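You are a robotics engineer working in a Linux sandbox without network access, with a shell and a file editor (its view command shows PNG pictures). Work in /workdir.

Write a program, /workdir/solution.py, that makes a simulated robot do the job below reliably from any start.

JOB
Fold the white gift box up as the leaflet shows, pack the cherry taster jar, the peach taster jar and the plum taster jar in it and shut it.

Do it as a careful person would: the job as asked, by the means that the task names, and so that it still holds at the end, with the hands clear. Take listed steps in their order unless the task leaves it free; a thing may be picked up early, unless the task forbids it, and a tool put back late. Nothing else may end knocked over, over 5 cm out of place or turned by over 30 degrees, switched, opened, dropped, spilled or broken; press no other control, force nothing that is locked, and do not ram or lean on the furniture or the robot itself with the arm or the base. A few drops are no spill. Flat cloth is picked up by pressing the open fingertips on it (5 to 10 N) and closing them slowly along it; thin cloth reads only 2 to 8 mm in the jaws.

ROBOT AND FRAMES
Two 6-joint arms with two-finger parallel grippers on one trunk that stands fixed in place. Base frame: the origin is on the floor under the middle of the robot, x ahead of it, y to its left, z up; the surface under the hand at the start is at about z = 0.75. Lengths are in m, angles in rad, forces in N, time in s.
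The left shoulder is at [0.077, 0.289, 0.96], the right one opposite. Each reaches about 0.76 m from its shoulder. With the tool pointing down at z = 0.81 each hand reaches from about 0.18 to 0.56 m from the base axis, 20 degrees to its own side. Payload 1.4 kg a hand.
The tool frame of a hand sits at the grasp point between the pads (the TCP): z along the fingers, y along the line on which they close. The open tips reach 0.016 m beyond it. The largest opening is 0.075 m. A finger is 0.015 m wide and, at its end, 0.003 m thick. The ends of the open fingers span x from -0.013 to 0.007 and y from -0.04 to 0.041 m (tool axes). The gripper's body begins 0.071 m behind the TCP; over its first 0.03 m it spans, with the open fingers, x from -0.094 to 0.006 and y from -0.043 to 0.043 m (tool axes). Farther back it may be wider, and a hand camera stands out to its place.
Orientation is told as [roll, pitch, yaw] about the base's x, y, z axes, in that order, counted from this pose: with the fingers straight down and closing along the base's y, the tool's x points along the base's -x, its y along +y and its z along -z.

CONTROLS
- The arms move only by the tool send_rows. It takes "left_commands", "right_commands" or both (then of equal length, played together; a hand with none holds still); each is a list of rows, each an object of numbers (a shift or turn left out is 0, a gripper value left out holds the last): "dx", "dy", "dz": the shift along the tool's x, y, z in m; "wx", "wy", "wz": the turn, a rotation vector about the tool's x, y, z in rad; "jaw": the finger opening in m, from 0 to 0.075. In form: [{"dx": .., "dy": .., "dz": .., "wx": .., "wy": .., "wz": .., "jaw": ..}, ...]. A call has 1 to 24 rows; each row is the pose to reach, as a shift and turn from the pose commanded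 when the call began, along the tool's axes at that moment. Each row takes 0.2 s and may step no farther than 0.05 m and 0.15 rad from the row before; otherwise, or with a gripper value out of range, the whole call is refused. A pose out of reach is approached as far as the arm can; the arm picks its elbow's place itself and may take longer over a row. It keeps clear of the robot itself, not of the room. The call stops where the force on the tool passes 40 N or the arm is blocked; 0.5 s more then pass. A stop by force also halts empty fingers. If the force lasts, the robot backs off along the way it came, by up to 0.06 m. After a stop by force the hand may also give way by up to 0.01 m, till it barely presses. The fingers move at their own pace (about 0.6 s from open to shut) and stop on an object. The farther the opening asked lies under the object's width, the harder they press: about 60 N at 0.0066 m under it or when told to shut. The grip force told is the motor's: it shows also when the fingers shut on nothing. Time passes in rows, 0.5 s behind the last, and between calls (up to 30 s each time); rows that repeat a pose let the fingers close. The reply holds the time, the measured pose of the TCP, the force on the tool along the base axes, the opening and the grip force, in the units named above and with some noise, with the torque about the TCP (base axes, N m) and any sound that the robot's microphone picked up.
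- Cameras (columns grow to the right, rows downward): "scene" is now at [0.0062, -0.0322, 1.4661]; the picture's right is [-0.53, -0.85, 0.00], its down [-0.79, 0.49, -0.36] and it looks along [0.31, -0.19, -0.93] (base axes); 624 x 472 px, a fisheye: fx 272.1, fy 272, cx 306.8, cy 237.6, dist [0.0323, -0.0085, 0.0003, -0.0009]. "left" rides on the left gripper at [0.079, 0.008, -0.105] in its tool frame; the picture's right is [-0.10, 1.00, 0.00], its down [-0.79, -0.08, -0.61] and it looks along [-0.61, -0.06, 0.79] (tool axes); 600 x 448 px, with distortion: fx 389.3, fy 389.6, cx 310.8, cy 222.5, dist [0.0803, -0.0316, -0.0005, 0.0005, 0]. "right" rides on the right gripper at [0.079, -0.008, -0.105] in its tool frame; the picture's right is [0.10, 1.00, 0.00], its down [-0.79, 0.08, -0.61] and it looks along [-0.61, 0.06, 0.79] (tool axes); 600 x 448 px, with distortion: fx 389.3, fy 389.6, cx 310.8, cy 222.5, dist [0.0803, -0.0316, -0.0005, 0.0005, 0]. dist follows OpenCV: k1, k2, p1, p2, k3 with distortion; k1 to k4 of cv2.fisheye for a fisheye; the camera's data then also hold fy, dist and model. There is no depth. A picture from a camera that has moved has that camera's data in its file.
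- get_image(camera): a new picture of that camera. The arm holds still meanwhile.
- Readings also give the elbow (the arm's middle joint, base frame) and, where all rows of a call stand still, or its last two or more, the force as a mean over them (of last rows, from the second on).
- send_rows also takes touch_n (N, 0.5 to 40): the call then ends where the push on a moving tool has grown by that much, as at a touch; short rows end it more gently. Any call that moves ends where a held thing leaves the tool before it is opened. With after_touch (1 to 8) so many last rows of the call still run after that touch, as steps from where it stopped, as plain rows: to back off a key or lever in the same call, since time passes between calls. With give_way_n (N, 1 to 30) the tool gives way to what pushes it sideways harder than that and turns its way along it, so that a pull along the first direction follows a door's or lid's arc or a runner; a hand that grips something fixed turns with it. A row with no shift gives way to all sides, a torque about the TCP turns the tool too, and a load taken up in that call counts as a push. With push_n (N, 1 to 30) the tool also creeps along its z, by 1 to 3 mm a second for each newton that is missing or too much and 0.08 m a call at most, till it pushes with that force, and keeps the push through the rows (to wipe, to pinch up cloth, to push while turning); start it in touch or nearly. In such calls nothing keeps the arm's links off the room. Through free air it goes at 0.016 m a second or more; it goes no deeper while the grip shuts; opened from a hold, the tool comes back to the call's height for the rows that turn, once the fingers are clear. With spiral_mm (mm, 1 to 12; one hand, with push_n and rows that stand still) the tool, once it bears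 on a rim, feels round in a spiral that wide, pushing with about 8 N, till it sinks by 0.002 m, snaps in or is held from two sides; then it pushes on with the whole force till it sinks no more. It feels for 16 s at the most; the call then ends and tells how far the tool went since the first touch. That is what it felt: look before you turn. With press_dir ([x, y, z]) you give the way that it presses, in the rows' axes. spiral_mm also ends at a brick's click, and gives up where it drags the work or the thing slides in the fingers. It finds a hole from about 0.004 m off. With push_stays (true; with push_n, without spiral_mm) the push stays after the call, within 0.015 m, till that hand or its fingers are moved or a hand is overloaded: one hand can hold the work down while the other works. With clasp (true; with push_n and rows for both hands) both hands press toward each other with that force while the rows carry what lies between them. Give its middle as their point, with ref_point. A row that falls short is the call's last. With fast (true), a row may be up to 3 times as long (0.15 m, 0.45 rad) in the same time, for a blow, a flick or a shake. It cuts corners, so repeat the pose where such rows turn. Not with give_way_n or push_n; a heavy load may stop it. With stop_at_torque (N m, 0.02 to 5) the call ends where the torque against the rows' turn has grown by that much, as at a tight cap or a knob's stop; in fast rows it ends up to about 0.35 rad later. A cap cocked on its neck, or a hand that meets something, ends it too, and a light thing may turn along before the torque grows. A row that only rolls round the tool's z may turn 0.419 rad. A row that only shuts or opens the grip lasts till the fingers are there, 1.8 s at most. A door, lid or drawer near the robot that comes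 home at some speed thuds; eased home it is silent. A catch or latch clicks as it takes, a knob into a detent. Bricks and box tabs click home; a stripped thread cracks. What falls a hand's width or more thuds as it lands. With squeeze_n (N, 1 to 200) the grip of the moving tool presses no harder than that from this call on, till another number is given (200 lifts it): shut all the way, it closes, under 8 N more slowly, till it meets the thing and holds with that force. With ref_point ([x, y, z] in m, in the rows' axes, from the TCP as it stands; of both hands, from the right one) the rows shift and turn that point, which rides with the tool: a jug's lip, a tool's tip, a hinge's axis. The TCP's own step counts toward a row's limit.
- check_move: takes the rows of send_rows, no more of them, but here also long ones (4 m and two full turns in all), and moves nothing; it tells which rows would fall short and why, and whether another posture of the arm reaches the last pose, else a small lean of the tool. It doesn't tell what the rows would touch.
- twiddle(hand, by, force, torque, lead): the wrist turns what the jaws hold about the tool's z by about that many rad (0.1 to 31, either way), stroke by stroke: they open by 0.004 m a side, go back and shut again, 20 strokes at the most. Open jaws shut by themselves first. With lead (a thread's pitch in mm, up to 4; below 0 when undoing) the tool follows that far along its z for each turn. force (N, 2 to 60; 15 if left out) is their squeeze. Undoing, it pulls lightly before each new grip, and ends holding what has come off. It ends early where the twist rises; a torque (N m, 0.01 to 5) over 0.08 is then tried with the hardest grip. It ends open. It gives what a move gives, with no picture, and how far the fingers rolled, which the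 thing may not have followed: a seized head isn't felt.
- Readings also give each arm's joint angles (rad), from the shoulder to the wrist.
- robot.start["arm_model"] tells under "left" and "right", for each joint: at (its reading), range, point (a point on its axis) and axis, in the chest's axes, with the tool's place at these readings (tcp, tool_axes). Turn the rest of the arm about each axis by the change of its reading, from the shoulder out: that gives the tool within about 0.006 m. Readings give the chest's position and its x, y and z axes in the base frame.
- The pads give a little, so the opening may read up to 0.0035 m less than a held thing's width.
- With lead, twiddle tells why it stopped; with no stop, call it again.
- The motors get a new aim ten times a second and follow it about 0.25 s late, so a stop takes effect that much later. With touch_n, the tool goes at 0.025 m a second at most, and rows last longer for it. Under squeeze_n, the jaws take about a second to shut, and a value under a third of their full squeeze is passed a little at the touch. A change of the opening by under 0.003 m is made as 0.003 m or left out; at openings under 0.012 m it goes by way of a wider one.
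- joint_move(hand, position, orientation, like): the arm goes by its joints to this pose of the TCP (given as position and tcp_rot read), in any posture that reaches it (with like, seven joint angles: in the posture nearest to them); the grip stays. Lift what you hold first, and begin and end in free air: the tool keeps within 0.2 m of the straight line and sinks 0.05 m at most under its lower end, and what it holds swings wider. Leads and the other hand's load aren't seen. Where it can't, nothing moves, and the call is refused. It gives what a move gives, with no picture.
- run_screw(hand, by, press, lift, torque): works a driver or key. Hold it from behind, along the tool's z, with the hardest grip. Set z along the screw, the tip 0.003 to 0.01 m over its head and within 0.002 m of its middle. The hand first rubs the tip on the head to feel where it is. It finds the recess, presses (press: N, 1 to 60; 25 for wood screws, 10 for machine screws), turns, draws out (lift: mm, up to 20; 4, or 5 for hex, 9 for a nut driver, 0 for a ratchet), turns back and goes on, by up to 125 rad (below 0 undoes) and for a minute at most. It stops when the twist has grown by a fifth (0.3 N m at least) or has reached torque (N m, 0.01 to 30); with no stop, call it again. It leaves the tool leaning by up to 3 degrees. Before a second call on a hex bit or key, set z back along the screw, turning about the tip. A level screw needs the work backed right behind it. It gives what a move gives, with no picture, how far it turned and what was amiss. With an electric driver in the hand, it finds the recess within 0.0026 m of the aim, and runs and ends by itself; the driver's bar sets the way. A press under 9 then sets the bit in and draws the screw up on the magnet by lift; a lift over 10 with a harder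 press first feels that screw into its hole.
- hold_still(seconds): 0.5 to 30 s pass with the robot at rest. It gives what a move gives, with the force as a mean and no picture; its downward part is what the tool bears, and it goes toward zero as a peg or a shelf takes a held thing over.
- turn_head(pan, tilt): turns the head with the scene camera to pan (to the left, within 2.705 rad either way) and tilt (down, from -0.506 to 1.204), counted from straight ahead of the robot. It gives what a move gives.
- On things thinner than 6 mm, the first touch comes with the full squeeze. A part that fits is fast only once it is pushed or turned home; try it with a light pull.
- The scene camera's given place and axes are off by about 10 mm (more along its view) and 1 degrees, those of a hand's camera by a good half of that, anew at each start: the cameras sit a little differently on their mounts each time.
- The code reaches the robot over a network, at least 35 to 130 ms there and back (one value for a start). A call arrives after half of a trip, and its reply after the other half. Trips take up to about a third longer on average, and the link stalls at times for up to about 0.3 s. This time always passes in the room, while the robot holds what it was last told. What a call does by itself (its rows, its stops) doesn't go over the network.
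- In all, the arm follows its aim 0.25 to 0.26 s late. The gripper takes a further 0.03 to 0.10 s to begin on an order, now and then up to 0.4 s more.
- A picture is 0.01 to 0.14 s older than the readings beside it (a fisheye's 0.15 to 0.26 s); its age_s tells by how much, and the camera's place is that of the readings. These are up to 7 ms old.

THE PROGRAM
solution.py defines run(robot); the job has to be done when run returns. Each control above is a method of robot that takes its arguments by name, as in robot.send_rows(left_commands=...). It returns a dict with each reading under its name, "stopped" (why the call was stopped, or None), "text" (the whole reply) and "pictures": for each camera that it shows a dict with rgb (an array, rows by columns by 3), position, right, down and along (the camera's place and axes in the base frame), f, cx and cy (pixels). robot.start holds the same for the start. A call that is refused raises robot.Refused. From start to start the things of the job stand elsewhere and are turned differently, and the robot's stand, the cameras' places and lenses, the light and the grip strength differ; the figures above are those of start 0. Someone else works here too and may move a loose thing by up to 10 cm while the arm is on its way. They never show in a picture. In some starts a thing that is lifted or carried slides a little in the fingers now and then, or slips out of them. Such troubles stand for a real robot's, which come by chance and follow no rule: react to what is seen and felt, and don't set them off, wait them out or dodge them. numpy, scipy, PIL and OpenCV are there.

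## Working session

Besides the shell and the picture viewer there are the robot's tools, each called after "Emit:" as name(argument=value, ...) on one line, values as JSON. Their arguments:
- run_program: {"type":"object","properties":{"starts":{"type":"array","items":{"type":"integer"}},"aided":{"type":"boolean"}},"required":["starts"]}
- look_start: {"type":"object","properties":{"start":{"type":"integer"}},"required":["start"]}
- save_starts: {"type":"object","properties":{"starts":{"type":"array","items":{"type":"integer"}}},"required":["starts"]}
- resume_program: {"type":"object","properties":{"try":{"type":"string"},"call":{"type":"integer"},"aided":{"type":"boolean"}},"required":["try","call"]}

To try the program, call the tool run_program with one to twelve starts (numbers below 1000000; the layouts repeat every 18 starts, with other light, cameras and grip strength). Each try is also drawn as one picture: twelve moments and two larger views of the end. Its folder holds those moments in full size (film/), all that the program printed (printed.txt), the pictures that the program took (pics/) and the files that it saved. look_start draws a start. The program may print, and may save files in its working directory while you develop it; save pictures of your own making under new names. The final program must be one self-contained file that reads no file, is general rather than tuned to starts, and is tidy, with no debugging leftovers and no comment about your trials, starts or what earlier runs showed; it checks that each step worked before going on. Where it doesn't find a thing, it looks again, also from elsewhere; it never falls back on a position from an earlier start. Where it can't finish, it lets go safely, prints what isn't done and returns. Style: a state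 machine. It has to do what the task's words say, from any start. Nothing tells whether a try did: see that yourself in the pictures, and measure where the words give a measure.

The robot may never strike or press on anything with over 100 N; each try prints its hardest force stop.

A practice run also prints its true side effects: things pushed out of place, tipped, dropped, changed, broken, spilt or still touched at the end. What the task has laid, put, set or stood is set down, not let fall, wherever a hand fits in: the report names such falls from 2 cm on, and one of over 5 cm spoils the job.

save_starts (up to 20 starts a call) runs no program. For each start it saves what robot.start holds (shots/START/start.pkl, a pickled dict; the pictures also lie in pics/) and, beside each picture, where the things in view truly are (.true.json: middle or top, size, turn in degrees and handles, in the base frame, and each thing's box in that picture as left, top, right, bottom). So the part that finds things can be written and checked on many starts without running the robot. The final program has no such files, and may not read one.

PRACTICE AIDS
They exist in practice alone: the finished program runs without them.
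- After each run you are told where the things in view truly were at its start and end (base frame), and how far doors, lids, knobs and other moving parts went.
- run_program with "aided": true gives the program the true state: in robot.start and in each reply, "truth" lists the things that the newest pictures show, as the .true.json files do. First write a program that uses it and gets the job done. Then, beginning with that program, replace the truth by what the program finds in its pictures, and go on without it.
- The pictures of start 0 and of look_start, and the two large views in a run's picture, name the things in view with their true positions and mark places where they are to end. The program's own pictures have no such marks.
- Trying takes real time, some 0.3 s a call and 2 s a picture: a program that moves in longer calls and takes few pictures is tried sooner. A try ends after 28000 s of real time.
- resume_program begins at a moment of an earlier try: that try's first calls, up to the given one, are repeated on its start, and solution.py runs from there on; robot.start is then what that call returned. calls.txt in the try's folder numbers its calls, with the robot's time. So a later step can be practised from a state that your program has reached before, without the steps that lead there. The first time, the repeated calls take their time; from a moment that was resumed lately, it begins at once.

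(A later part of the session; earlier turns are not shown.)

```bash
cd /workdir; cat src/head.py src/kin.py src/cam.py src/geo.py
```

```text
"""Folds a white mailer box from its flat blank, packs three taster jars in it and shuts it.

The program is a state machine (Packer, at the end of this file). It surveys the table, calibrates the arms and
cameras on the flat blank, and then goes round: fit a jointed model of the box to new pictures, take the first step
of the leaflet that the model shows as undone, plan it for one or two hands, move the box if the hands need that,
and play the plan. A step counts as done only when the next pictures show it.
"""
import re
from collections import Counter
from enum import Enum, auto
from functools import cached_property
from itertools import chain, groupby

import numpy as np
import cv2
from scipy.optimize import least_squares
from scipy.spatial.transform import Rotation

MM = 0.001
DEG = np.pi / 180
TABLE = 0.75
DOWN = np.diag([-1.0, 1.0, -1.0])
EX, EY, EZ = np.eye(3)
RANDOM = np.random.default_rng(0)


class Trouble(Exception):
    """Something could not be carried out as planned."""


# ---------------------------------------------------------------- poses (single or stacked)

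def norm(v):
    return np.linalg.norm(v, axis=-1)


def unit(v):
    return np.asarray(v, float) / (norm(v)[..., None] + 1e-12)


def vec(*parts):
    return np.stack(np.broadcast_arrays(*parts), -1).astype(float)


def wrap(a):
    return (a + np.pi) % (2 * np.pi) - np.pi


def skew(v):
    return np.cross(np.eye(3), v[..., None, :])


def turn(v):
    """The rotation matrix of a rotation vector."""
    K, a = skew(unit(v)), norm(v)[..., None, None]
    return np.eye(3) + np.sin(a) * K + (1 - np.cos(a)) * (K @ K)


def rotvec(R):
    return Rotation.from_matrix(R).as_rotvec()


def pose(R, p):
    T = np.zeros(np.broadcast_shapes(np.shape(R)[:-2], np.shape(p)[:-1]) + (4, 4))
    T[..., :3, :3], T[..., :3, 3], T[..., 3, 3] = R, p, 1
    return T


def rotate(T, v):
    return (T[..., :3, :3] @ np.asarray(v, float)[..., None])[..., 0]


def inv(T):
    R = np.swapaxes(T[..., :3, :3], -1, -2)
    return pose(R, -rotate(R, T[..., :3, 3]))


def apply(T, pts):
    """Carry one point, or rows of points, by a pose."""
    if np.ndim(pts) == 1:
        return rotate(T, pts) + T[..., :3, 3]
    return pts @ np.swapaxes(T[..., :3, :3], -1, -2) + T[..., None, :3, 3]


def shifted(T, d):
    return pose(T[..., :3, :3], T[..., :3, 3] + d)


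def nudged(T, d):
    """A pose turned about its own origin by d[:3] and shifted by d[3:], both in the base's axes."""
    return pose(turn(d[:3]) @ T[:3, :3], T[:3, 3] + d[3:])


def difference(A, B):
    """The nudge that takes B to A."""
    return np.r_[rotvec(A[:3, :3] @ B[:3, :3].T), A[:3, 3] - B[:3, 3]]


def on_table(x, y, yaw):
    return pose(turn(vec(0, 0, yaw)), vec(x, y, TABLE))


def heading(T):
    return np.arctan2(T[1, 0], T[0, 0])


def place_of(seat):
    return np.r_[seat[:2, 3], heading(seat)]


def apart(A, B):
    """How far two seats differ, taken at a hand's length from their middle."""
    return norm(A[:2, 3] - B[:2, 3]) + 0.12 * abs(wrap(heading(A) - heading(B)))


# ---------------------------------------------------------------- arms

class Chain:
    """Kinematics of one arm: a yaw joint, three pitch joints, a side bend and a roll."""
    LIVE = [0, 1, 3, 4, 5, 6]

    def __init__(self, start, side):
        m = start["arm_model"][side]
        chest = pose(np.array(start["chest axes"]).T, start["chest position"])
        self.at = np.array(m["at"])[self.LIVE]
        self.lo, self.hi = np.array(m["range"])[self.LIVE].T
        self.point = P = apply(chest, np.array(m["point"])[self.LIVE])
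        self.axis = unit(rotate(chest, np.array(m["axis"])[self.LIVE]))
        self.lines = np.stack([np.c_[P, np.ones(6)], np.c_[self.axis, np.zeros(6)]], -1)
        self.twist = pose(skew(self.axis), np.cross(P, self.axis)) - np.diag([0, 0, 0, 1])
        self.tool = chest @ pose(Rotation.from_matrix(np.array(m["tool_axes"]).T).as_matrix(), m["tcp"])
        wrist = P[5] + self.axis[5] * ((P[4] - P[5]) @ self.axis[5])
        self.wrist = apply(inv(self.tool), wrist)
        self.shoulder = norm(P[1, :2] - P[0, :2]), P[1, 2]
        self.links = norm(P[2] - P[1]), norm(P[3] - P[2]), norm(wrist - P[3])
        self.zero = self.angles(self.tool)[0]
        self.sign = np.sign(np.diag(self.angles(self.forward(self.at + 0.02 * np.eye(6))[0])[0] - self.zero))

    def forward(self, q):
        """The tool's pose, and a point and the direction of each joint's axis."""
        a = (q - self.at)[..., None, None]
        joints = np.eye(4) + np.sin(a) * self.twist + (1 - np.cos(a)) * (self.twist @ self.twist)
        for i in range(1, 6):
            joints[..., i, :, :] = joints[..., i - 1, :, :] @ joints[..., i, :, :]
        lines = joints[..., :3, :] @ self.lines
        return joints[..., 5, :, :] @ self.tool, lines[..., 0], lines[..., 1]

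    def angles(self, T):
        """Geometric joint angles for tool poses, and the length of reach left over."""
        R, W = T[..., :3, :3], apply(T, self.wrist)
        dx, dy = W[..., 0] - self.point[0, 0], W[..., 1] - self.point[0, 1]
        yaw = np.arctan2(dy, dx)
        c, s = np.cos(yaw)[..., None], np.sin(yaw)[..., None]
        out, side = R[..., 0, :] * c + R[..., 1, :] * s, R[..., 1, :] * c - R[..., 0, :] * s
        dip = np.arctan2(-R[..., 2, 2], out[..., 2])
        upper, fore, hand = self.links
        r = np.hypot(dx, dy) - hand * np.cos(dip) - self.shoulder[0]
        z = W[..., 2] + hand * np.sin(dip) - self.shoulder[1]
        span, aim = np.hypot(r, z), np.arctan2(-z, r)
        first = aim - np.arccos(np.clip((upper ** 2 + span ** 2 - fore ** 2) / (2 * upper * span), -1, 1))
        second = aim + np.arccos(np.clip((fore ** 2 + span ** 2 - upper ** 2) / (2 * fore * span), -1, 1))
        u = -out * np.sin(dip)[..., None] - R[..., 2, :] * np.cos(dip)[..., None]
        bend, roll = np.arcsin(np.clip(side[..., 2], -1, 1)), np.arctan2(u[..., 1], u[..., 0])
        return vec(yaw, first, second - first, dip - second, bend, roll), upper + fore - span

    def inverse(self, T):
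        """Joint angles for tool poses, and the length of reach left over."""
        g, spare = self.angles(T)
        middle = (self.lo + self.hi) / 2
        return middle + wrap(self.at + self.sign * (g - self.zero) - middle), spare


TIP = np.array([0, 0, 16 * MM])
WIDE = 75 * MM
STIFFNESS = np.array([80.0, 80, 80, 10, 10, 10])


class Arm:
    """One arm: its readings, and how its true pose differs from them."""
    # Joint offsets (6), sag of the four loaded joints (4), lean (2) and shift (3) of the base, camera mount (6).
    USUAL = np.r_[np.zeros(6), 0.0012, 0.001, 0.008, 0.01, 0, -0.019, np.zeros(9)]
    SPREAD = np.r_[0.008, 0.01, 0.01, 0.06, 0.04, 0.04, 0.0007, 0.0007, 0.004, 0.004,
                   0.006, 0.006, 0.02, 0.012, 0.012, 0.012, 0.012, 0.012, 0.004, 0.004, 0.006]
    # What each joint carries, in kg lumped at the joints and at the hand's middle.
    MASSES = np.triu(np.tile([0, 0.6, 1.1, 0.5, 0.5, 0, 1.2], (6, 1)))

    def __init__(self, start, side):
        self.side, self.chain = side, Chain(start, side)
        self.error = self.USUAL.copy()
        self.read(start)
        self.aim, self.jaw = self.reading, self.gap
        self.lens = View(start["pictures"][side])
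        self.nominal_mount = inv(self.reading) @ self.lens.T
        self.astray, self.laden, self.trim = False, False, np.zeros(6)

    def read(self, reply):
        s = self.side
        self.reading = pose(Rotation.from_euler("xyz", reply[s + "_tcp_rot"]).as_matrix() @ DOWN, reply[s + "_position"])
        self.gap, self.grip = reply[s + "_finger_gap"], reply[s + "_finger_force"]

    def base(self):
        R, foot = turn(np.r_[self.error[10:12], 0]), self.chain.point[0]
        return pose(R, foot - R @ foot + self.error[12:15])

    def bend(self, q):
        """True joint angles less their readings."""
        T, P, axes = self.chain.forward(q)
        masses = self.MASSES @ np.concatenate([P, apply(T, [-0.038, 0, -0.115])[..., None, :]], -2)
        moments = masses - self.MASSES.sum(1)[:, None] * P
        weight = 9.81 * (moments[..., 0] * axes[..., 1] - moments[..., 1] * axes[..., 0])
        return self.error[:6] + weight * np.r_[0, self.error[6:10], 0]

    def true_joints(self, reading):
        q = self.chain.inverse(reading)[0]
        return q + self.bend(q)

    def tool_at(self, q):
        return self.base() @ self.chain.forward(q)[0]

    @property
    def q(self):
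        return self.true_joints(self.reading)

    @property
    def aims(self):
        return np.r_[self.chain.inverse(self.aim)[0], self.jaw]

    @property
    def tool(self):
        return self.tool_at(self.q)

    @property
    def mount(self):
        return self.nominal_mount @ pose(turn(self.error[15:18]), self.error[18:])

    def camera(self, read):
        """The true pose of the hand's camera, from the pose that comes with a picture."""
        return self.tool_at(self.true_joints(read @ inv(self.nominal_mount))) @ self.mount

    def solve(self, T):
        """True joint angles for true tool poses, and their least distance from a limit (below 0: out of reach)."""
        q, spare = self.chain.inverse(inv(self.base()) @ T)
        return q, np.minimum(self.leeway(q), 10 * spare - 0.05)

    def leeway(self, q):
        offset = self.error[:6]
        return np.minimum(q - self.chain.lo - np.maximum(offset, 0), self.chain.hi + np.minimum(offset, 0) - q).min(-1)

    def levers(self, q):
        """How each joint moves and turns the fingertips."""
        T, points, axes = self.chain.forward(q)
        return np.concatenate([np.cross(axes, apply(T, TIP)[..., None, :] - points), axes], -1)

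    def give(self, q, load):
        """How far the soft joints trail their aims while the fingertips exert a force and a torque."""
        return (self.levers(q) * load[..., None, :]).sum(-1) / STIFFNESS

    def push(self):
        """The force that the fingertips exert, from how far the joints trail their aims."""
        q = self.chain.inverse(self.reading)[0]
        trust = 1 / np.array([0.6, 0.8, 0.6, 0.1, 0.1, 0.1])
        torque = STIFFNESS * (self.chain.inverse(self.aim)[0] - q)
        return np.linalg.lstsq(self.levers(q)[:, :3] * trust[:, None], torque * trust, rcond=None)[0]


# ---------------------------------------------------------------- cameras

class View:
    """A picture with its camera model."""

    def __init__(self, pic):
        self.rgb = pic["rgb"]
        R = np.array([pic["right"], pic["down"], pic["along"]], float).T
        self.T = pose(Rotation.from_matrix(R).as_matrix(), pic["position"])
        self.f = np.array([pic["f"], pic.get("fy", pic["f"])], float)
        self.c = np.array([pic["cx"], pic["cy"]], float)
        self.k = np.r_[pic.get("dist", []), np.zeros(5)][:5]
        self.fisheye = pic.get("model") == "fisheye"
        self.size = np.array(self.rgb.shape[1::-1])

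    def pixels(self, P):
        """Pixels of points given in the camera's own frame."""
        k = self.k
        if self.fisheye:
            r = np.hypot(P[..., 0], P[..., 1]) + 1e-12
            a = np.arctan2(r, P[..., 2])
            s = a * a
            xy = P[..., :2] * (a * (1 + s * (k[0] + s * (k[1] + s * (k[2] + s * k[3])))) / r)[..., None]
        else:
            xy = P[..., :2] / np.maximum(P[..., 2:], 1e-3)
            x, y = xy[..., 0], xy[..., 1]
            s = np.minimum(x * x + y * y, 1.5)
            g = 1 + s * (k[0] + s * (k[1] + s * k[4]))
            xy = np.stack([x * g + 2 * k[2] * x * y + k[3] * (s + 2 * x * x),
                           y * g + k[2] * (s + 2 * y * y) + 2 * k[3] * x * y], -1)
        return xy * self.f + self.c

    def project(self, pts, T=None):
        return self.pixels(apply(inv(self.T if T is None else T), pts))

    def rays(self, px):
        """Unit rays through pixels, in the camera's own frame."""
        px = np.asarray(px, float).reshape(-1, 1, 2)
        K = np.array([[self.f[0], 0, self.c[0]], [0, self.f[1], self.c[1]], [0, 0, 1]])
        if self.fisheye:
            xy = cv2.fisheye.undistortPoints(px, K, self.k[:4].copy())
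        else:
            xy = cv2.undistortPoints(px, K, self.k)
        d = np.c_[xy.reshape(-1, 2), np.ones(len(px))]
        return d / np.linalg.norm(d, axis=1, keepdims=True)

    def on_level(self, px, z, T=None):
        """Where the rays through pixels meet the level z."""
        T = self.T if T is None else T
        d = self.rays(px) @ T[:3, :3].T
        return T[:3, 3] + d * ((z - T[2, 3]) / d[:, 2])[:, None]

    def sample(self, pts, img=None, T=None):
        """The picture's values at a 2-d array of points."""
        px = self.project(pts, T).astype(np.float32)
        return cv2.remap(self.rgb if img is None else img, px[..., 0], px[..., 1], cv2.INTER_LINEAR)


# ---------------------------------------------------------------- the box

CARD = 3 * MM
CREASE = 1.9  # N m to be asked for per metre of crease


class Panel:
    """One panel of the flat blank: its outline, and the crease that joins it to its parent."""

    def __init__(self, name, parent, pivot, out, outline, creases):
        self.name, self.parent = name, parent
        self.kind = name if isinstance(name, str) else name[0]
        self.pivot = np.r_[np.array(pivot) * MM, CARD / 2]
        self.out = np.r_[out, 0.0]
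        self.axis = np.cross(self.out, EZ)
        self.outline = np.array(outline, float) * MM
        self.creases = creases
        self.moment = CREASE * np.ptp(self.outline @ self.axis[:2])
        hull = cv2.convexHull(self.outline.astype(np.float32))[:, 0]
        along = np.roll(hull, -1, 0) - hull
        self.normals = unit(np.c_[along[:, 1], -along[:, 0]]).astype(np.float32)
        self.offsets = (self.normals * hull).sum(1)

    def beyond(self, pts):
        """How far points (3 by n) of the flat frame lie outside the outline."""
        return (self.normals @ pts[:2] - self.offsets[:, None]).max(0)


def make_panels():
    """The mailer's blank; x runs along the front wall, y toward the lid, sizes in millimetres."""
    def both(half):
        return half + [(-x, y) for x, y in half[::-1]]

    def flip(outline, sx, sy=1):
        return [(sx * x, sy * y) for x, y in outline]

    ear = [(90.5, 54.3), (133, 54.3), (137.2, 58.5), (137.2, 94.4), (112.3, 108.7), (90.5, 110.3)]
    wing = [(82.5, 114.5), (90, 116), (99, 119.5), (108, 125.3), (117, 133.5), (125, 143.5), (133.7, 156.5),
            (133.7, 186.8), (82.5, 205)]
    inner = [(160.8, -48.7), (219.8, -45.7), (219.8, -9), (222.8, -9), (222.8, 9), (219.8, 9), (219.8, 45.7), (160.8, 48.7)]
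    notch = [(90.5, -51.5), (90.5, -112.4), (10.5, -112.4), (7.4, -105), (0.1, -101.9)]
    tuck = [(77.4, 211.4), (77.4, 245.5), (74.6, 256), (66.9, 263.7), (56.4, 266.5)]
    panels = [Panel("floor", None, (0, 0), (1, 0), both([(93.3, -51.5), (93.3, 51.5)]), (0, 1, 2, 3)),
              Panel("front", "floor", (0, -51.5), (0, -1), both(notch), (0, 8, 9)),
              Panel("back", "floor", (0, 51.5), (0, 1), both([(90.5, 51.5), (90.5, 112.4)]), (0, 1, 2, 3)),
              Panel("lid", "back", (0, 112.4), (0, 1), both([(82.5, 112.4), (82.5, 211.4)]), (0, 1, 2, 3)),
              Panel("tuck", "lid", (0, 211.4), (0, 1), both(tuck), (9,))]
    for s in (1, -1):
        out = (s, 0)
        panels += [
            Panel(("front ear", s), "front", (89.6 * s, 0), out, flip(ear, s, -1), (5,)),
            Panel(("back ear", s), "back", (89.6 * s, 0), out, flip(ear, s), (5,)),
            Panel(("wing", s), "lid", (81.6 * s, 0), out, flip(wing, s), (8,)),
            Panel(("outer", s), "floor", (93.3 * s, 0), out,
                  flip([(93.3, -52.8), (154.3, -52.8), (154.3, 52.8), (93.3, 52.8)], s), (1, 3)),
            Panel(("top", s), ("outer", s), (154.3 * s, 0), out,
                  flip([(154.3, -49), (160.8, -49), (160.8, 49), (154.3, 49)], s), (1, 3)),
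            Panel(("inner", s), ("top", s), (160.8 * s, 0), out, flip(inner, s), (7,))]
    return panels


PANELS = make_panels()
INDEX = {p.name: i for i, p in enumerate(PANELS)}
CREASE_AXES = np.array([p.axis for p in PANELS])


class Box:
    """The pose of the box's floor, the angle of every crease, and where these carry each panel."""

    def __init__(self, T, angles=None):
        self.T = T
        self.angles = np.zeros(len(PANELS)) if angles is None else np.array(angles, float)
        frames = [T]
        for p, R in zip(PANELS[1:], turn(CREASE_AXES * self.angles[:, None])[1:]):
            frames.append(frames[INDEX[p.parent]] @ pose(R, p.pivot - R @ p.pivot))
        self.frames = np.array(frames)

    def __getitem__(self, name):
        return self.angles[INDEX[name]] / DEG

    def folded(self, changes):
        angles = self.angles.copy()
        for name, degrees in changes.items():
            angles[INDEX[name]] = degrees * DEG
        return Box(self.T, angles)

    def at(self, T):
        return Box(T, self.angles)

    def spot(self, name, x, y, z):
        """Where a point of a panel is, given in millimetres on the flat blank; z is 0 on its outer face."""
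        return rotate(self.frames[INDEX[name]], vec(x, y, z) * MM) + self.frames[INDEX[name], :3, 3]

    def corners(self):
        return [apply(F, np.c_[p.outline, np.zeros(len(p.outline))]) for p, F in zip(PANELS, self.frames)]

    def rim(self):
        """Points along all panels' outlines, those at the floor's corners first."""
        return np.vstack([self.corners()[0], rotate(self.frames[EDGE_PANEL[::5]], vec(*EDGE_POINT[::5].T, 0)) + self.frames[EDGE_PANEL[::5], :3, 3]])

    def seat(self):
        """Where the floor lies when it is pressed flat on the table."""
        normal = self.T[:3, 2]
        level = turn(unit(np.cross(normal, EZ)) * np.arccos(min(normal[2], 1))) @ self.T[:3, :3]
        low = np.array([0, -np.sign(self.T[2, 1]) * 51.5 * MM, 0])
        return on_table(*(apply(self.T, low) - level @ low)[:2], heading(level))

    def flat(self, name="floor"):
        """The box in the frame of its seat, with one panel lying on the table."""
        return self.at(inv(self.frames[INDEX[name]]) @ self.T)

    def local(self):
        return self.at(inv(self.seat()) @ self.T)

    @cached_property
    def raised(self):
        return [(p, F) for p, F, corners in zip(PANELS, inv(self.frames).astype(np.float32), self.corners()) if corners[:, 2].max() > CARD]

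    def distance(self, pts, touched=(), free=False):
        """How far points (3 by n) in the seat's frame are from the table and from every raised panel."""
        nearest = pts[2] - np.float32(CARD / 2)
        for p, F in self.raised:
            flat = F[:3, :3] @ pts + F[:3, 3:]
            gap = np.hypot(np.maximum(p.beyond(flat), 0), flat[2] - CARD / 2)
            nearest = np.minimum(nearest, gap + free if p.name in touched else gap)
        return nearest - CARD / 2
```

```bash
cd /workdir; cat src/track.py src/look.py
```

```text
# ---------------------------------------------------------------- following the box in pictures

def edge_samples(step=5 * MM):
    """Points along the panels' outlines: panel, place, outward normal and whether the edge is cut."""
    rows = []
    for k, p in enumerate(PANELS):
        corners = p.outline
        sense = np.sign(cv2.contourArea(corners.astype(np.float32), True))
        for i, (a, b) in enumerate(zip(corners, np.roll(corners, -1, 0))):
            length = np.linalg.norm(b - a)
            n = int(length / step + 0.2)
            for t in (np.arange(n) + 0.5) / max(n, 1):
                rows.append((k, *(a + t * (b - a)), *(sense * np.array([b[1] - a[1], a[0] - b[0]]) / length), i not in p.creases))
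    rows = np.array(rows, float)
    return rows[:, 0].astype(int), rows[:, 1:3], rows[:, 3:5], rows[:, 5] > 0


def lineage():
    """Which creases move which panel."""
    moves = np.zeros((len(PANELS), len(PANELS)), bool)
    for k, p in enumerate(PANELS[1:], 1):
        moves[k] = moves[INDEX[p.parent]]
        moves[k, k] = True
    return moves


EDGE_PANEL, EDGE_POINT, EDGE_NORMAL, EDGE_CUT = edge_samples()
MOVES = lineage()
# Kinds of edge, by how much it counts that the card is darker there than its ground.
BRIGHT, SHADED, FAINT = 0.0, 0.8, 1.0


def first_hit(frames, eye, pts):
    """For rays from the eye through points: the nearest panel met, and how far along (1 is at the point)."""
    nearest, which = np.full(len(pts), np.inf), np.full(len(pts), -1)
    for k, (p, F) in enumerate(zip(PANELS, frames)):
        origin, rays = (eye - F[:3, 3]) @ F[:3, :3], (pts - eye) @ F[:3, :3]
        level = CARD if origin[2] > CARD / 2 else 0.0
        t = (level - origin[2]) / np.where(abs(rays[:, 2]) < 1e-9, 1e-9, rays[:, 2])
        hit = (t > 0) & (t < nearest) & (p.beyond((origin + rays * t[:, None]).T) < 0)
        nearest[hit], which[hit] = t[hit], k
    return nearest, which


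def visible_edges(box, view, T):
    """The edge points that a camera at T should show: panel, place, outward and lengthwise direction, and what kind of edge it is."""
    frames = box.frames
    eye = T[:3, 3]
    R, p = frames[EDGE_PANEL, :3, :3], frames[EDGE_PANEL, :3, 3]
    height = ((eye - p) * R[:, :, 2]).sum(1) - CARD / 2
    X = np.einsum("nij,nj->ni", R, np.c_[EDGE_POINT, CARD * (height > 0)]) + p
    N = np.einsum("nij,nj->ni", R[:, :, :2], EDGE_NORMAL)
    to_eye = eye - X
    distance = np.linalg.norm(to_eye, axis=1)
    px = view.project(X, T)
    ok = (px > 4).all(1) & (px < view.size - 5).all(1) & (to_eye @ T[:3, 2] < -0.5 * distance * (not view.fisheye) - 0.02)
    ok[ok] = first_hit(frames, eye, X[ok] - N[ok] * 0.3 * MM)[0] > 1 - 2.5 * MM / distance[ok]
    k, X, N, cut, distance, height = EDGE_PANEL[ok], X[ok], N[ok], EDGE_CUT[ok], distance[ok], height[ok]
    facing = ((eye - X) * N).sum(1) / distance
    sideways = N + (X - eye) / distance[:, None] * facing[:, None]
    sideways /= np.linalg.norm(sideways, axis=1, keepdims=True) + 1e-9
    behind = first_hit(frames, eye, X + sideways * 2.5 * MM)[1]
    strong = (abs(height) / distance > 0.15) & ((behind < 0) | (cut & (facing > 0.3)))
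    shaded = (frames[k, 2, 2] * np.sign(height) < 0.5) & (X[:, 2] > TABLE + 15 * MM) & (behind < 0)
    return [v[strong | cut] for v in (k, X, N, np.cross(frames[k, :3, 2], N), np.select([~strong, shaded], [FAINT, SHADED], BRIGHT))]


class Sight:
    """A picture made ready for finding the card's edges."""

    def __init__(self, view, T, balls):
        self.view, self.T = view, T
        rgb = cv2.GaussianBlur(view.rgb.astype(np.float32), (0, 0), 0.7)
        self.pale = np.log(rgb[..., 2] + 12)
        self.hidden = np.zeros(self.pale.shape, np.float32)
        centres = apply(inv(T), balls[:, :3])
        ring = np.linspace(0, 2 * np.pi, 12, endpoint=False)
        for c, r in zip(centres, balls[:, 3] + 3 * MM):
            if c[2] > 0.3 * norm(c) and norm(c) > 1.2 * r:
                u = unit(np.cross(c, EX))
                rim = c + r * (np.outer(np.cos(ring), u) + np.outer(np.sin(ring), np.cross(unit(c), u)))
                cv2.fillConvexPoly(self.hidden, np.clip(view.pixels(rim), -2000, 2000).astype(np.int32), 1)

    def profiles(self, px, normals, offsets, kinds):
        """How much each place along the normals looks like an edge of its kind."""
        at = (px[:, None] + normals[:, None] * offsets[:, None]).astype(np.float32)
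        step = normals[:, None].astype(np.float32) * 0.8
        grab = lambda img, p: cv2.remap(img, p[..., 0], p[..., 1], cv2.INTER_LINEAR, borderMode=cv2.BORDER_REPLICATE)
        drop = grab(self.pale, at - step) - grab(self.pale, at + step)
        drop = np.maximum(drop, -kinds[:, None] * drop)
        peak = (drop >= np.roll(drop, 1, 1)) & (drop > np.roll(drop, -1, 1))
        peak[:, [0, -1]] = False
        return np.clip((drop - 0.05) / 0.15, 0, 1) * peak * (grab(self.hidden, at) < 0.5)


def edge_rows(box, sight, T, faint=False):
    """The edge points that a picture should show: panel, place, pixel, outward normal there, and its slope in space."""
    k, X, N, along, kinds = visible_edges(box, sight.view, T)
    px = sight.view.project(X, T)
    seen = (sight.hidden[px[:, 1].astype(int), px[:, 0].astype(int)] < 0.5) & ((kinds != FAINT) | faint)
    k, X, N, along, kinds, px = (v[seen] for v in (k, X, N, along, kinds, px))
    D = np.moveaxis(sight.view.project(X + 1e-4 * np.eye(3)[:, None], T) - px, 0, -1) / 1e-4
    normals = unit(np.einsum("nij,nj->ni", D, along)[:, ::-1] * [1, -1])
    G = np.einsum("ni,nij->nj", normals, D)
    sign = np.sign((G * N).sum(1))[:, None]
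    return k, X, px, normals * sign, G * sign, kinds


def edge_matches(box, sight):
    """For each edge point that a picture should show, how well it does."""
    _, _, px, normals, _, kinds = edge_rows(box, sight, sight.T, faint=True)
    offsets = np.arange(-6, 6.1)
    return (sight.profiles(px, normals, offsets, kinds) * np.exp(-0.5 * (offsets / 3) ** 2)).max(1) if len(px) else np.zeros(0)


def skew_rows(G, X):
    """Rows of the Jacobian for a small turn about the origin and a shift."""
    return np.c_[np.cross(X, G), G]


def fit(box, sights, pose_sd, angle_sd, camera_sd, reach=(24, 12, 6, 3, 2)):
    """Fit the box and the cameras' poses to the edges in some pictures, each held to its prior by a spread."""
    n = len(PANELS)
    sd = np.r_[pose_sd, angle_sd, np.concatenate(camera_sd)] + 1e-7
    x = np.zeros(len(sd))

    def state(x):
        eyes = [nudged(sight.T, c) for sight, c in zip(sights, x[6 + n:].reshape(-1, 6))]
        return Box(nudged(box.T, x[:6]), box.angles + x[6:6 + n]), eyes

    for span in reach:
        now, eyes = state(x)
        frames = now.frames
        pivots = np.array([apply(F, p.pivot) for F, p in zip(frames, PANELS)])
        axes = np.array([F[:3, :3] @ p.axis for F, p in zip(frames, PANELS)])
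        offsets = np.arange(-2 * span - 1, 2 * span + 1.1, 0.25 if span < 4 else 0.5)
        rows, votes, panels = [], [], []
        for i, (sight, T) in enumerate(zip(sights, eyes)):
            k, X, px, normals, G, kinds = edge_rows(now, sight, T)
            if not len(k):
                continue
            J = np.zeros((len(k), len(x)))
            J[:, :6] = skew_rows(G, X - now.T[:3, 3])
            J[:, 6:6 + n] = (np.cross(axes[None], X[:, None] - pivots[None]) * G[:, None]).sum(2) * MOVES[k]
            J[:, 6 + n + 6 * i:12 + n + 6 * i] = -skew_rows(G, X - T[:3, 3])
            rows.append(J * sd)
            votes.append(sight.profiles(px, normals, offsets, kinds))
            panels.append(k)
        if not rows:
            return Fit(box, [sight.T for sight in sights], np.diag(sd ** 2), np.zeros(n), np.zeros(n))
        J, V, k = np.vstack(rows), np.vstack(votes), np.concatenate(panels)
        step = np.zeros(len(x))
        for width in span * np.array([1, 1, 0.8, 0.6, 0.5, 0.4, 0.4]):
            w = V * np.exp(-0.5 * ((offsets - (J @ step)[:, None]) / width) ** 2)
            total = w.sum(1)
            weight = total / (total + 0.15) / (1.5 ** 2 + width ** 2)
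            H = (J.T * weight) @ J + np.eye(len(x))
            step = np.linalg.solve(H, J.T @ (weight * (w @ offsets) / (total + 1e-9)) - x / sd)
        x = x + step * sd
    now, eyes = state(x)
    matched = total > 0.3
    return Fit(now, eyes, np.linalg.inv(H) * np.outer(sd, sd), np.bincount(k, minlength=n), np.bincount(k[matched], minlength=n))


class Fit:
    def __init__(self, box, cameras, cov, expected, found):
        self.box, self.cameras, self.cov, self.expected, self.found = box, cameras, cov, expected, found
        self.share = found.sum() / max(expected.sum(), 1)

    def shows(self, name):
        """Whether enough was seen of what a crease moves."""
        moved = MOVES[:, INDEX[name]]
        return self.found[moved].sum() > max(5, 0.45 * self.expected[moved].sum())


# ---------------------------------------------------------------- finding the box's state anew

CORNER_CUTS = np.cumsum([len(p.outline) for p in PANELS])[:-1]
# The angles between which each kind of crease may come to rest.
RESTS = {"front": (0, 113), "back": (0, 105), "lid": (-10, 91), "tuck": (0, 101), "wing": (0, 109),
         "front ear": (-80, 121), "back ear": (-80, 121), "outer": (0, 93), "top": (0, 105), "inner": (0, 105)}


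class Palette:
    """The hues that card and table have had in a camera's pictures."""
    SIZE = 60

    def __init__(self):
        self.counts = np.zeros((2, self.SIZE, self.SIZE), np.float32)

    def hues(self, rgb):
        red, green, blue = np.moveaxis(np.log(rgb + 6), -1, 0)
        warmth, purple = (red - blue + 0.6) / 0.04, (0.6 * red + 0.4 * blue - green + 0.25) / 0.01
        return tuple(np.clip([warmth, purple], 0, self.SIZE - 1).astype(int))

    def learn(self, hues, card, table):
        for counts, mask in zip(self.counts, (card, table)):
            np.add.at(counts, (hues[0][mask], hues[1][mask]), 1)

    def votes(self, hues):
        blurred = lambda counts, sigma: cv2.GaussianBlur(counts, (0, 0), 0.8, sigmaY=sigma) / (counts.sum() + 1)
        card, table = (blurred(self.counts[0], 1.5) + blurred(self.counts[0], 9)) / 2, blurred(self.counts[1], 1.5)
        return ((card - table) / (card + table + 1e-4))[hues]


class Shape:
    """Where a picture speaks for the card in front of the bare table and where against it, at a third of its size."""

    def __init__(self, sight, bare, palette):
        self.sight, self.palette, size = sight, palette, tuple(sight.view.size // 3)
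        small = lambda img: cv2.resize(img[:3 * size[1], :3 * size[0]].astype(np.float32), size, interpolation=cv2.INTER_AREA)
        rays = sight.view.rays(3 * np.moveaxis(np.mgrid[:size[1], :size[0]][::-1], 0, -1) + 1) @ sight.T[:3, :3].T
        ground = sight.T[:3, 3] + rays * ((sight.T[2, 3] - TABLE) / np.maximum(-rays[:, 2:], 1e-3))
        self.hues, self.clear = palette.hues(small(sight.view.rgb)), small(sight.hidden) < 0.1
        self.tabletop, votes = bare(ground).reshape(self.clear.shape), palette.votes(self.hues)
        self.votes = votes * self.clear * self.tabletop * np.float32(3 if sight.view.fisheye else 1)

    def mask(self, corners):
        """The pixels within the panels that have these corners."""
        px = np.clip((self.sight.view.project(corners, self.sight.T) - 1) / 3, -600, 600)
        mask = np.zeros(self.votes.shape, np.uint8)
        for outline in np.split((16 * px).astype(np.int32), CORNER_CUTS):
            cv2.fillPoly(mask, [outline], 1, shift=4)
        return mask

    def cover(self, corners):
        return float(np.vdot(self.votes, self.mask(corners).astype(np.float32))) / 8

    def teach(self, box):
        """Tell the palette what is card and what is table, now that the box is known."""
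        mask = self.mask(np.vstack(box.corners()))
        card, near = cv2.erode(mask, None) > 0, cv2.dilate(mask, None, iterations=2) > 0
        self.palette.learn(self.hues, card & self.clear, ~near & self.clear & self.tabletop)


class Search:
    """Explains some pictures by the box's seat, its angles and the panel that it lies on, starting from what is expected."""

    def __init__(self, shapes, expected, spread, lying, others):
        self.shapes, self.expected, self.spread, self.lying = shapes, expected.angles, spread, lying
        self.place, self.angles, self.others = place_of(expected.seat()), expected.angles, [box.angles for box in others]

    def box(self, angles=None):
        flat = Box(np.eye(4), self.angles if angles is None else angles).flat(self.lying)
        return flat.at(on_table(*self.place) @ flat.T)

    def score(self, angles, edges=True):
        box = self.box(angles)
        corners, surprise = np.vstack(box.corners()), np.minimum(((angles - self.expected) / self.spread) ** 2, 6 + 60 * DEG / self.spread)
        total = 0.5 * sum(shape.cover(corners) for shape in self.shapes) - 1.2 * surprise.sum()
        return total + sum((edge_matches(box, shape.sight) - 0.35).sum() for shape in self.shapes * edges)

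    def outline_fit(self):
        """A measure of how well the box's outline, as it is now, fits at a place."""
        corners = apply(inv(on_table(*self.place)), np.vstack(self.box().corners()))
        return lambda place: sum(shape.cover(apply(on_table(*place), corners)) for shape in self.shapes)

    def likely(self, places, count):
        """A few of some places, well apart, where the outline fits best."""
        places, chosen = sorted(places, key=self.outline_fit(), reverse=True), []
        for place in places[:40]:
            if all(apart(on_table(*place), on_table(*other)) > 0.08 for other in chosen):
                chosen.append(place)
        return chosen[:count]

    def slide(self, steps):
        """Climb to the place where the outline fits best."""
        cover, moves = self.outline_fit(), np.vstack([np.zeros(3), np.diag([1, 1, 8]), -np.diag([1, 1, 8])])
        for step in steps:
            for _ in range(8):
                best = np.argmax([cover(self.place + step * MM * move) for move in moves])
                if best == 0:
                    break
                self.place = self.place + step * MM * moves[best]

    def fit(self, most, reach):
        return fit(self.box(), [shape.sight for shape in self.shapes], [0.02, 0.02, 0.04, 0.008, 0.008, 0.002], np.minimum(self.spread, most),
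                   [np.repeat([0.004, 0.001], 3)] * len(self.shapes), reach)

    def swing(self, creases, edges=True):
        """Try other states of the box, and then some creases at all likely angles."""
        options = [self.angles] + [np.where(self.spread > 20 * DEG, angles, self.angles) for angles in self.others]
        for k in [None, *creases]:
            if k:
                tries = np.arange(*RESTS[PANELS[k].kind], 4) * DEG
                tries = tries[abs(tries - self.angles[k]) < 2.5 * self.spread[k]]
                options = [self.angles] + [np.where(np.arange(len(PANELS)) == k, angle, self.angles) for angle in tries]
            self.angles = max(options, key=lambda angles: self.score(angles, edges))

    def run(self, place=None):
        """The fit that the search ends in, from the expected place or from a rough one."""
        if place is not None:
            self.place = place
            self.slide([24, 12, 6])
            self.swing(np.flatnonzero(self.spread > 20 * DEG), False)
            self.slide([8, 4, 2])
        result = self.fit(4 * DEG, (12, 8, 5))
        self.place = place_of(result.box.seat())
        self.swing(np.flatnonzero(self.spread > 4 * DEG))
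        return self.fit(4 * DEG, (8, 5, 3, 2))


def grid(*spans):
    """Places or shifts in x, y and yaw."""
    return vec(*np.meshgrid(*(np.arange(lo, hi + 1e-6, step) for (lo, hi), step in zip(spans, (0.04, 0.04, 0.3))))).reshape(-1, 3)


NEARBY, ANYWHERE = grid((-0.12, 0.12), (-0.12, 0.12), (-0.6, 0.6)), grid((0.24, 0.64), (-0.16, 0.4), (-3, 3))


def locate(shapes, expected, spread, others=(), anywhere=False):
    """The box as some pictures show it; its angles may be off the expected ones by their spreads, or like those of other states."""
    search = lambda lying: Search(shapes, expected, spread, lying, others)
    tippy = any(3 < box["back"] < 60 for box in [expected, *others])
    lyings = ("floor", "back")[:1 + tippy][::-1 if expected.T[2, 2] < 0.998 else 1]
    places = ANYWHERE if anywhere else NEARBY + place_of(expected.seat())
    rough = ((lying, place) for lying in lyings for place in search(lying).likely(places, 2 + 2 * anywhere))
    results = []
    for lying, place in chain([(lying, None) for lying in lyings], rough):
        results.append(search(lying).run(place))
        if results[-1].share > 0.72 and results[-1].found.sum() > 50:
            break
    return max(results, key=lambda result: result.found.sum() - 0.35 * result.expected.sum())


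def stays(shapes, box):
    """Whether the edges in some pictures agree with the box as it is taken to be, or too few are in view to tell."""
    result = fit(box, [shape.sight for shape in shapes], [0.02, 0.02, 0.04, 0.008, 0.008, 0.002], np.full(len(PANELS), 3 * DEG),
                 [np.repeat([0.004, 0.001], 3)] * len(shapes), (20, 10, 5, 3))
    return result.expected.sum() < 25 or result.share > 0.45 and apart(result.box.seat(), box.seat()) < 9 * MM
```

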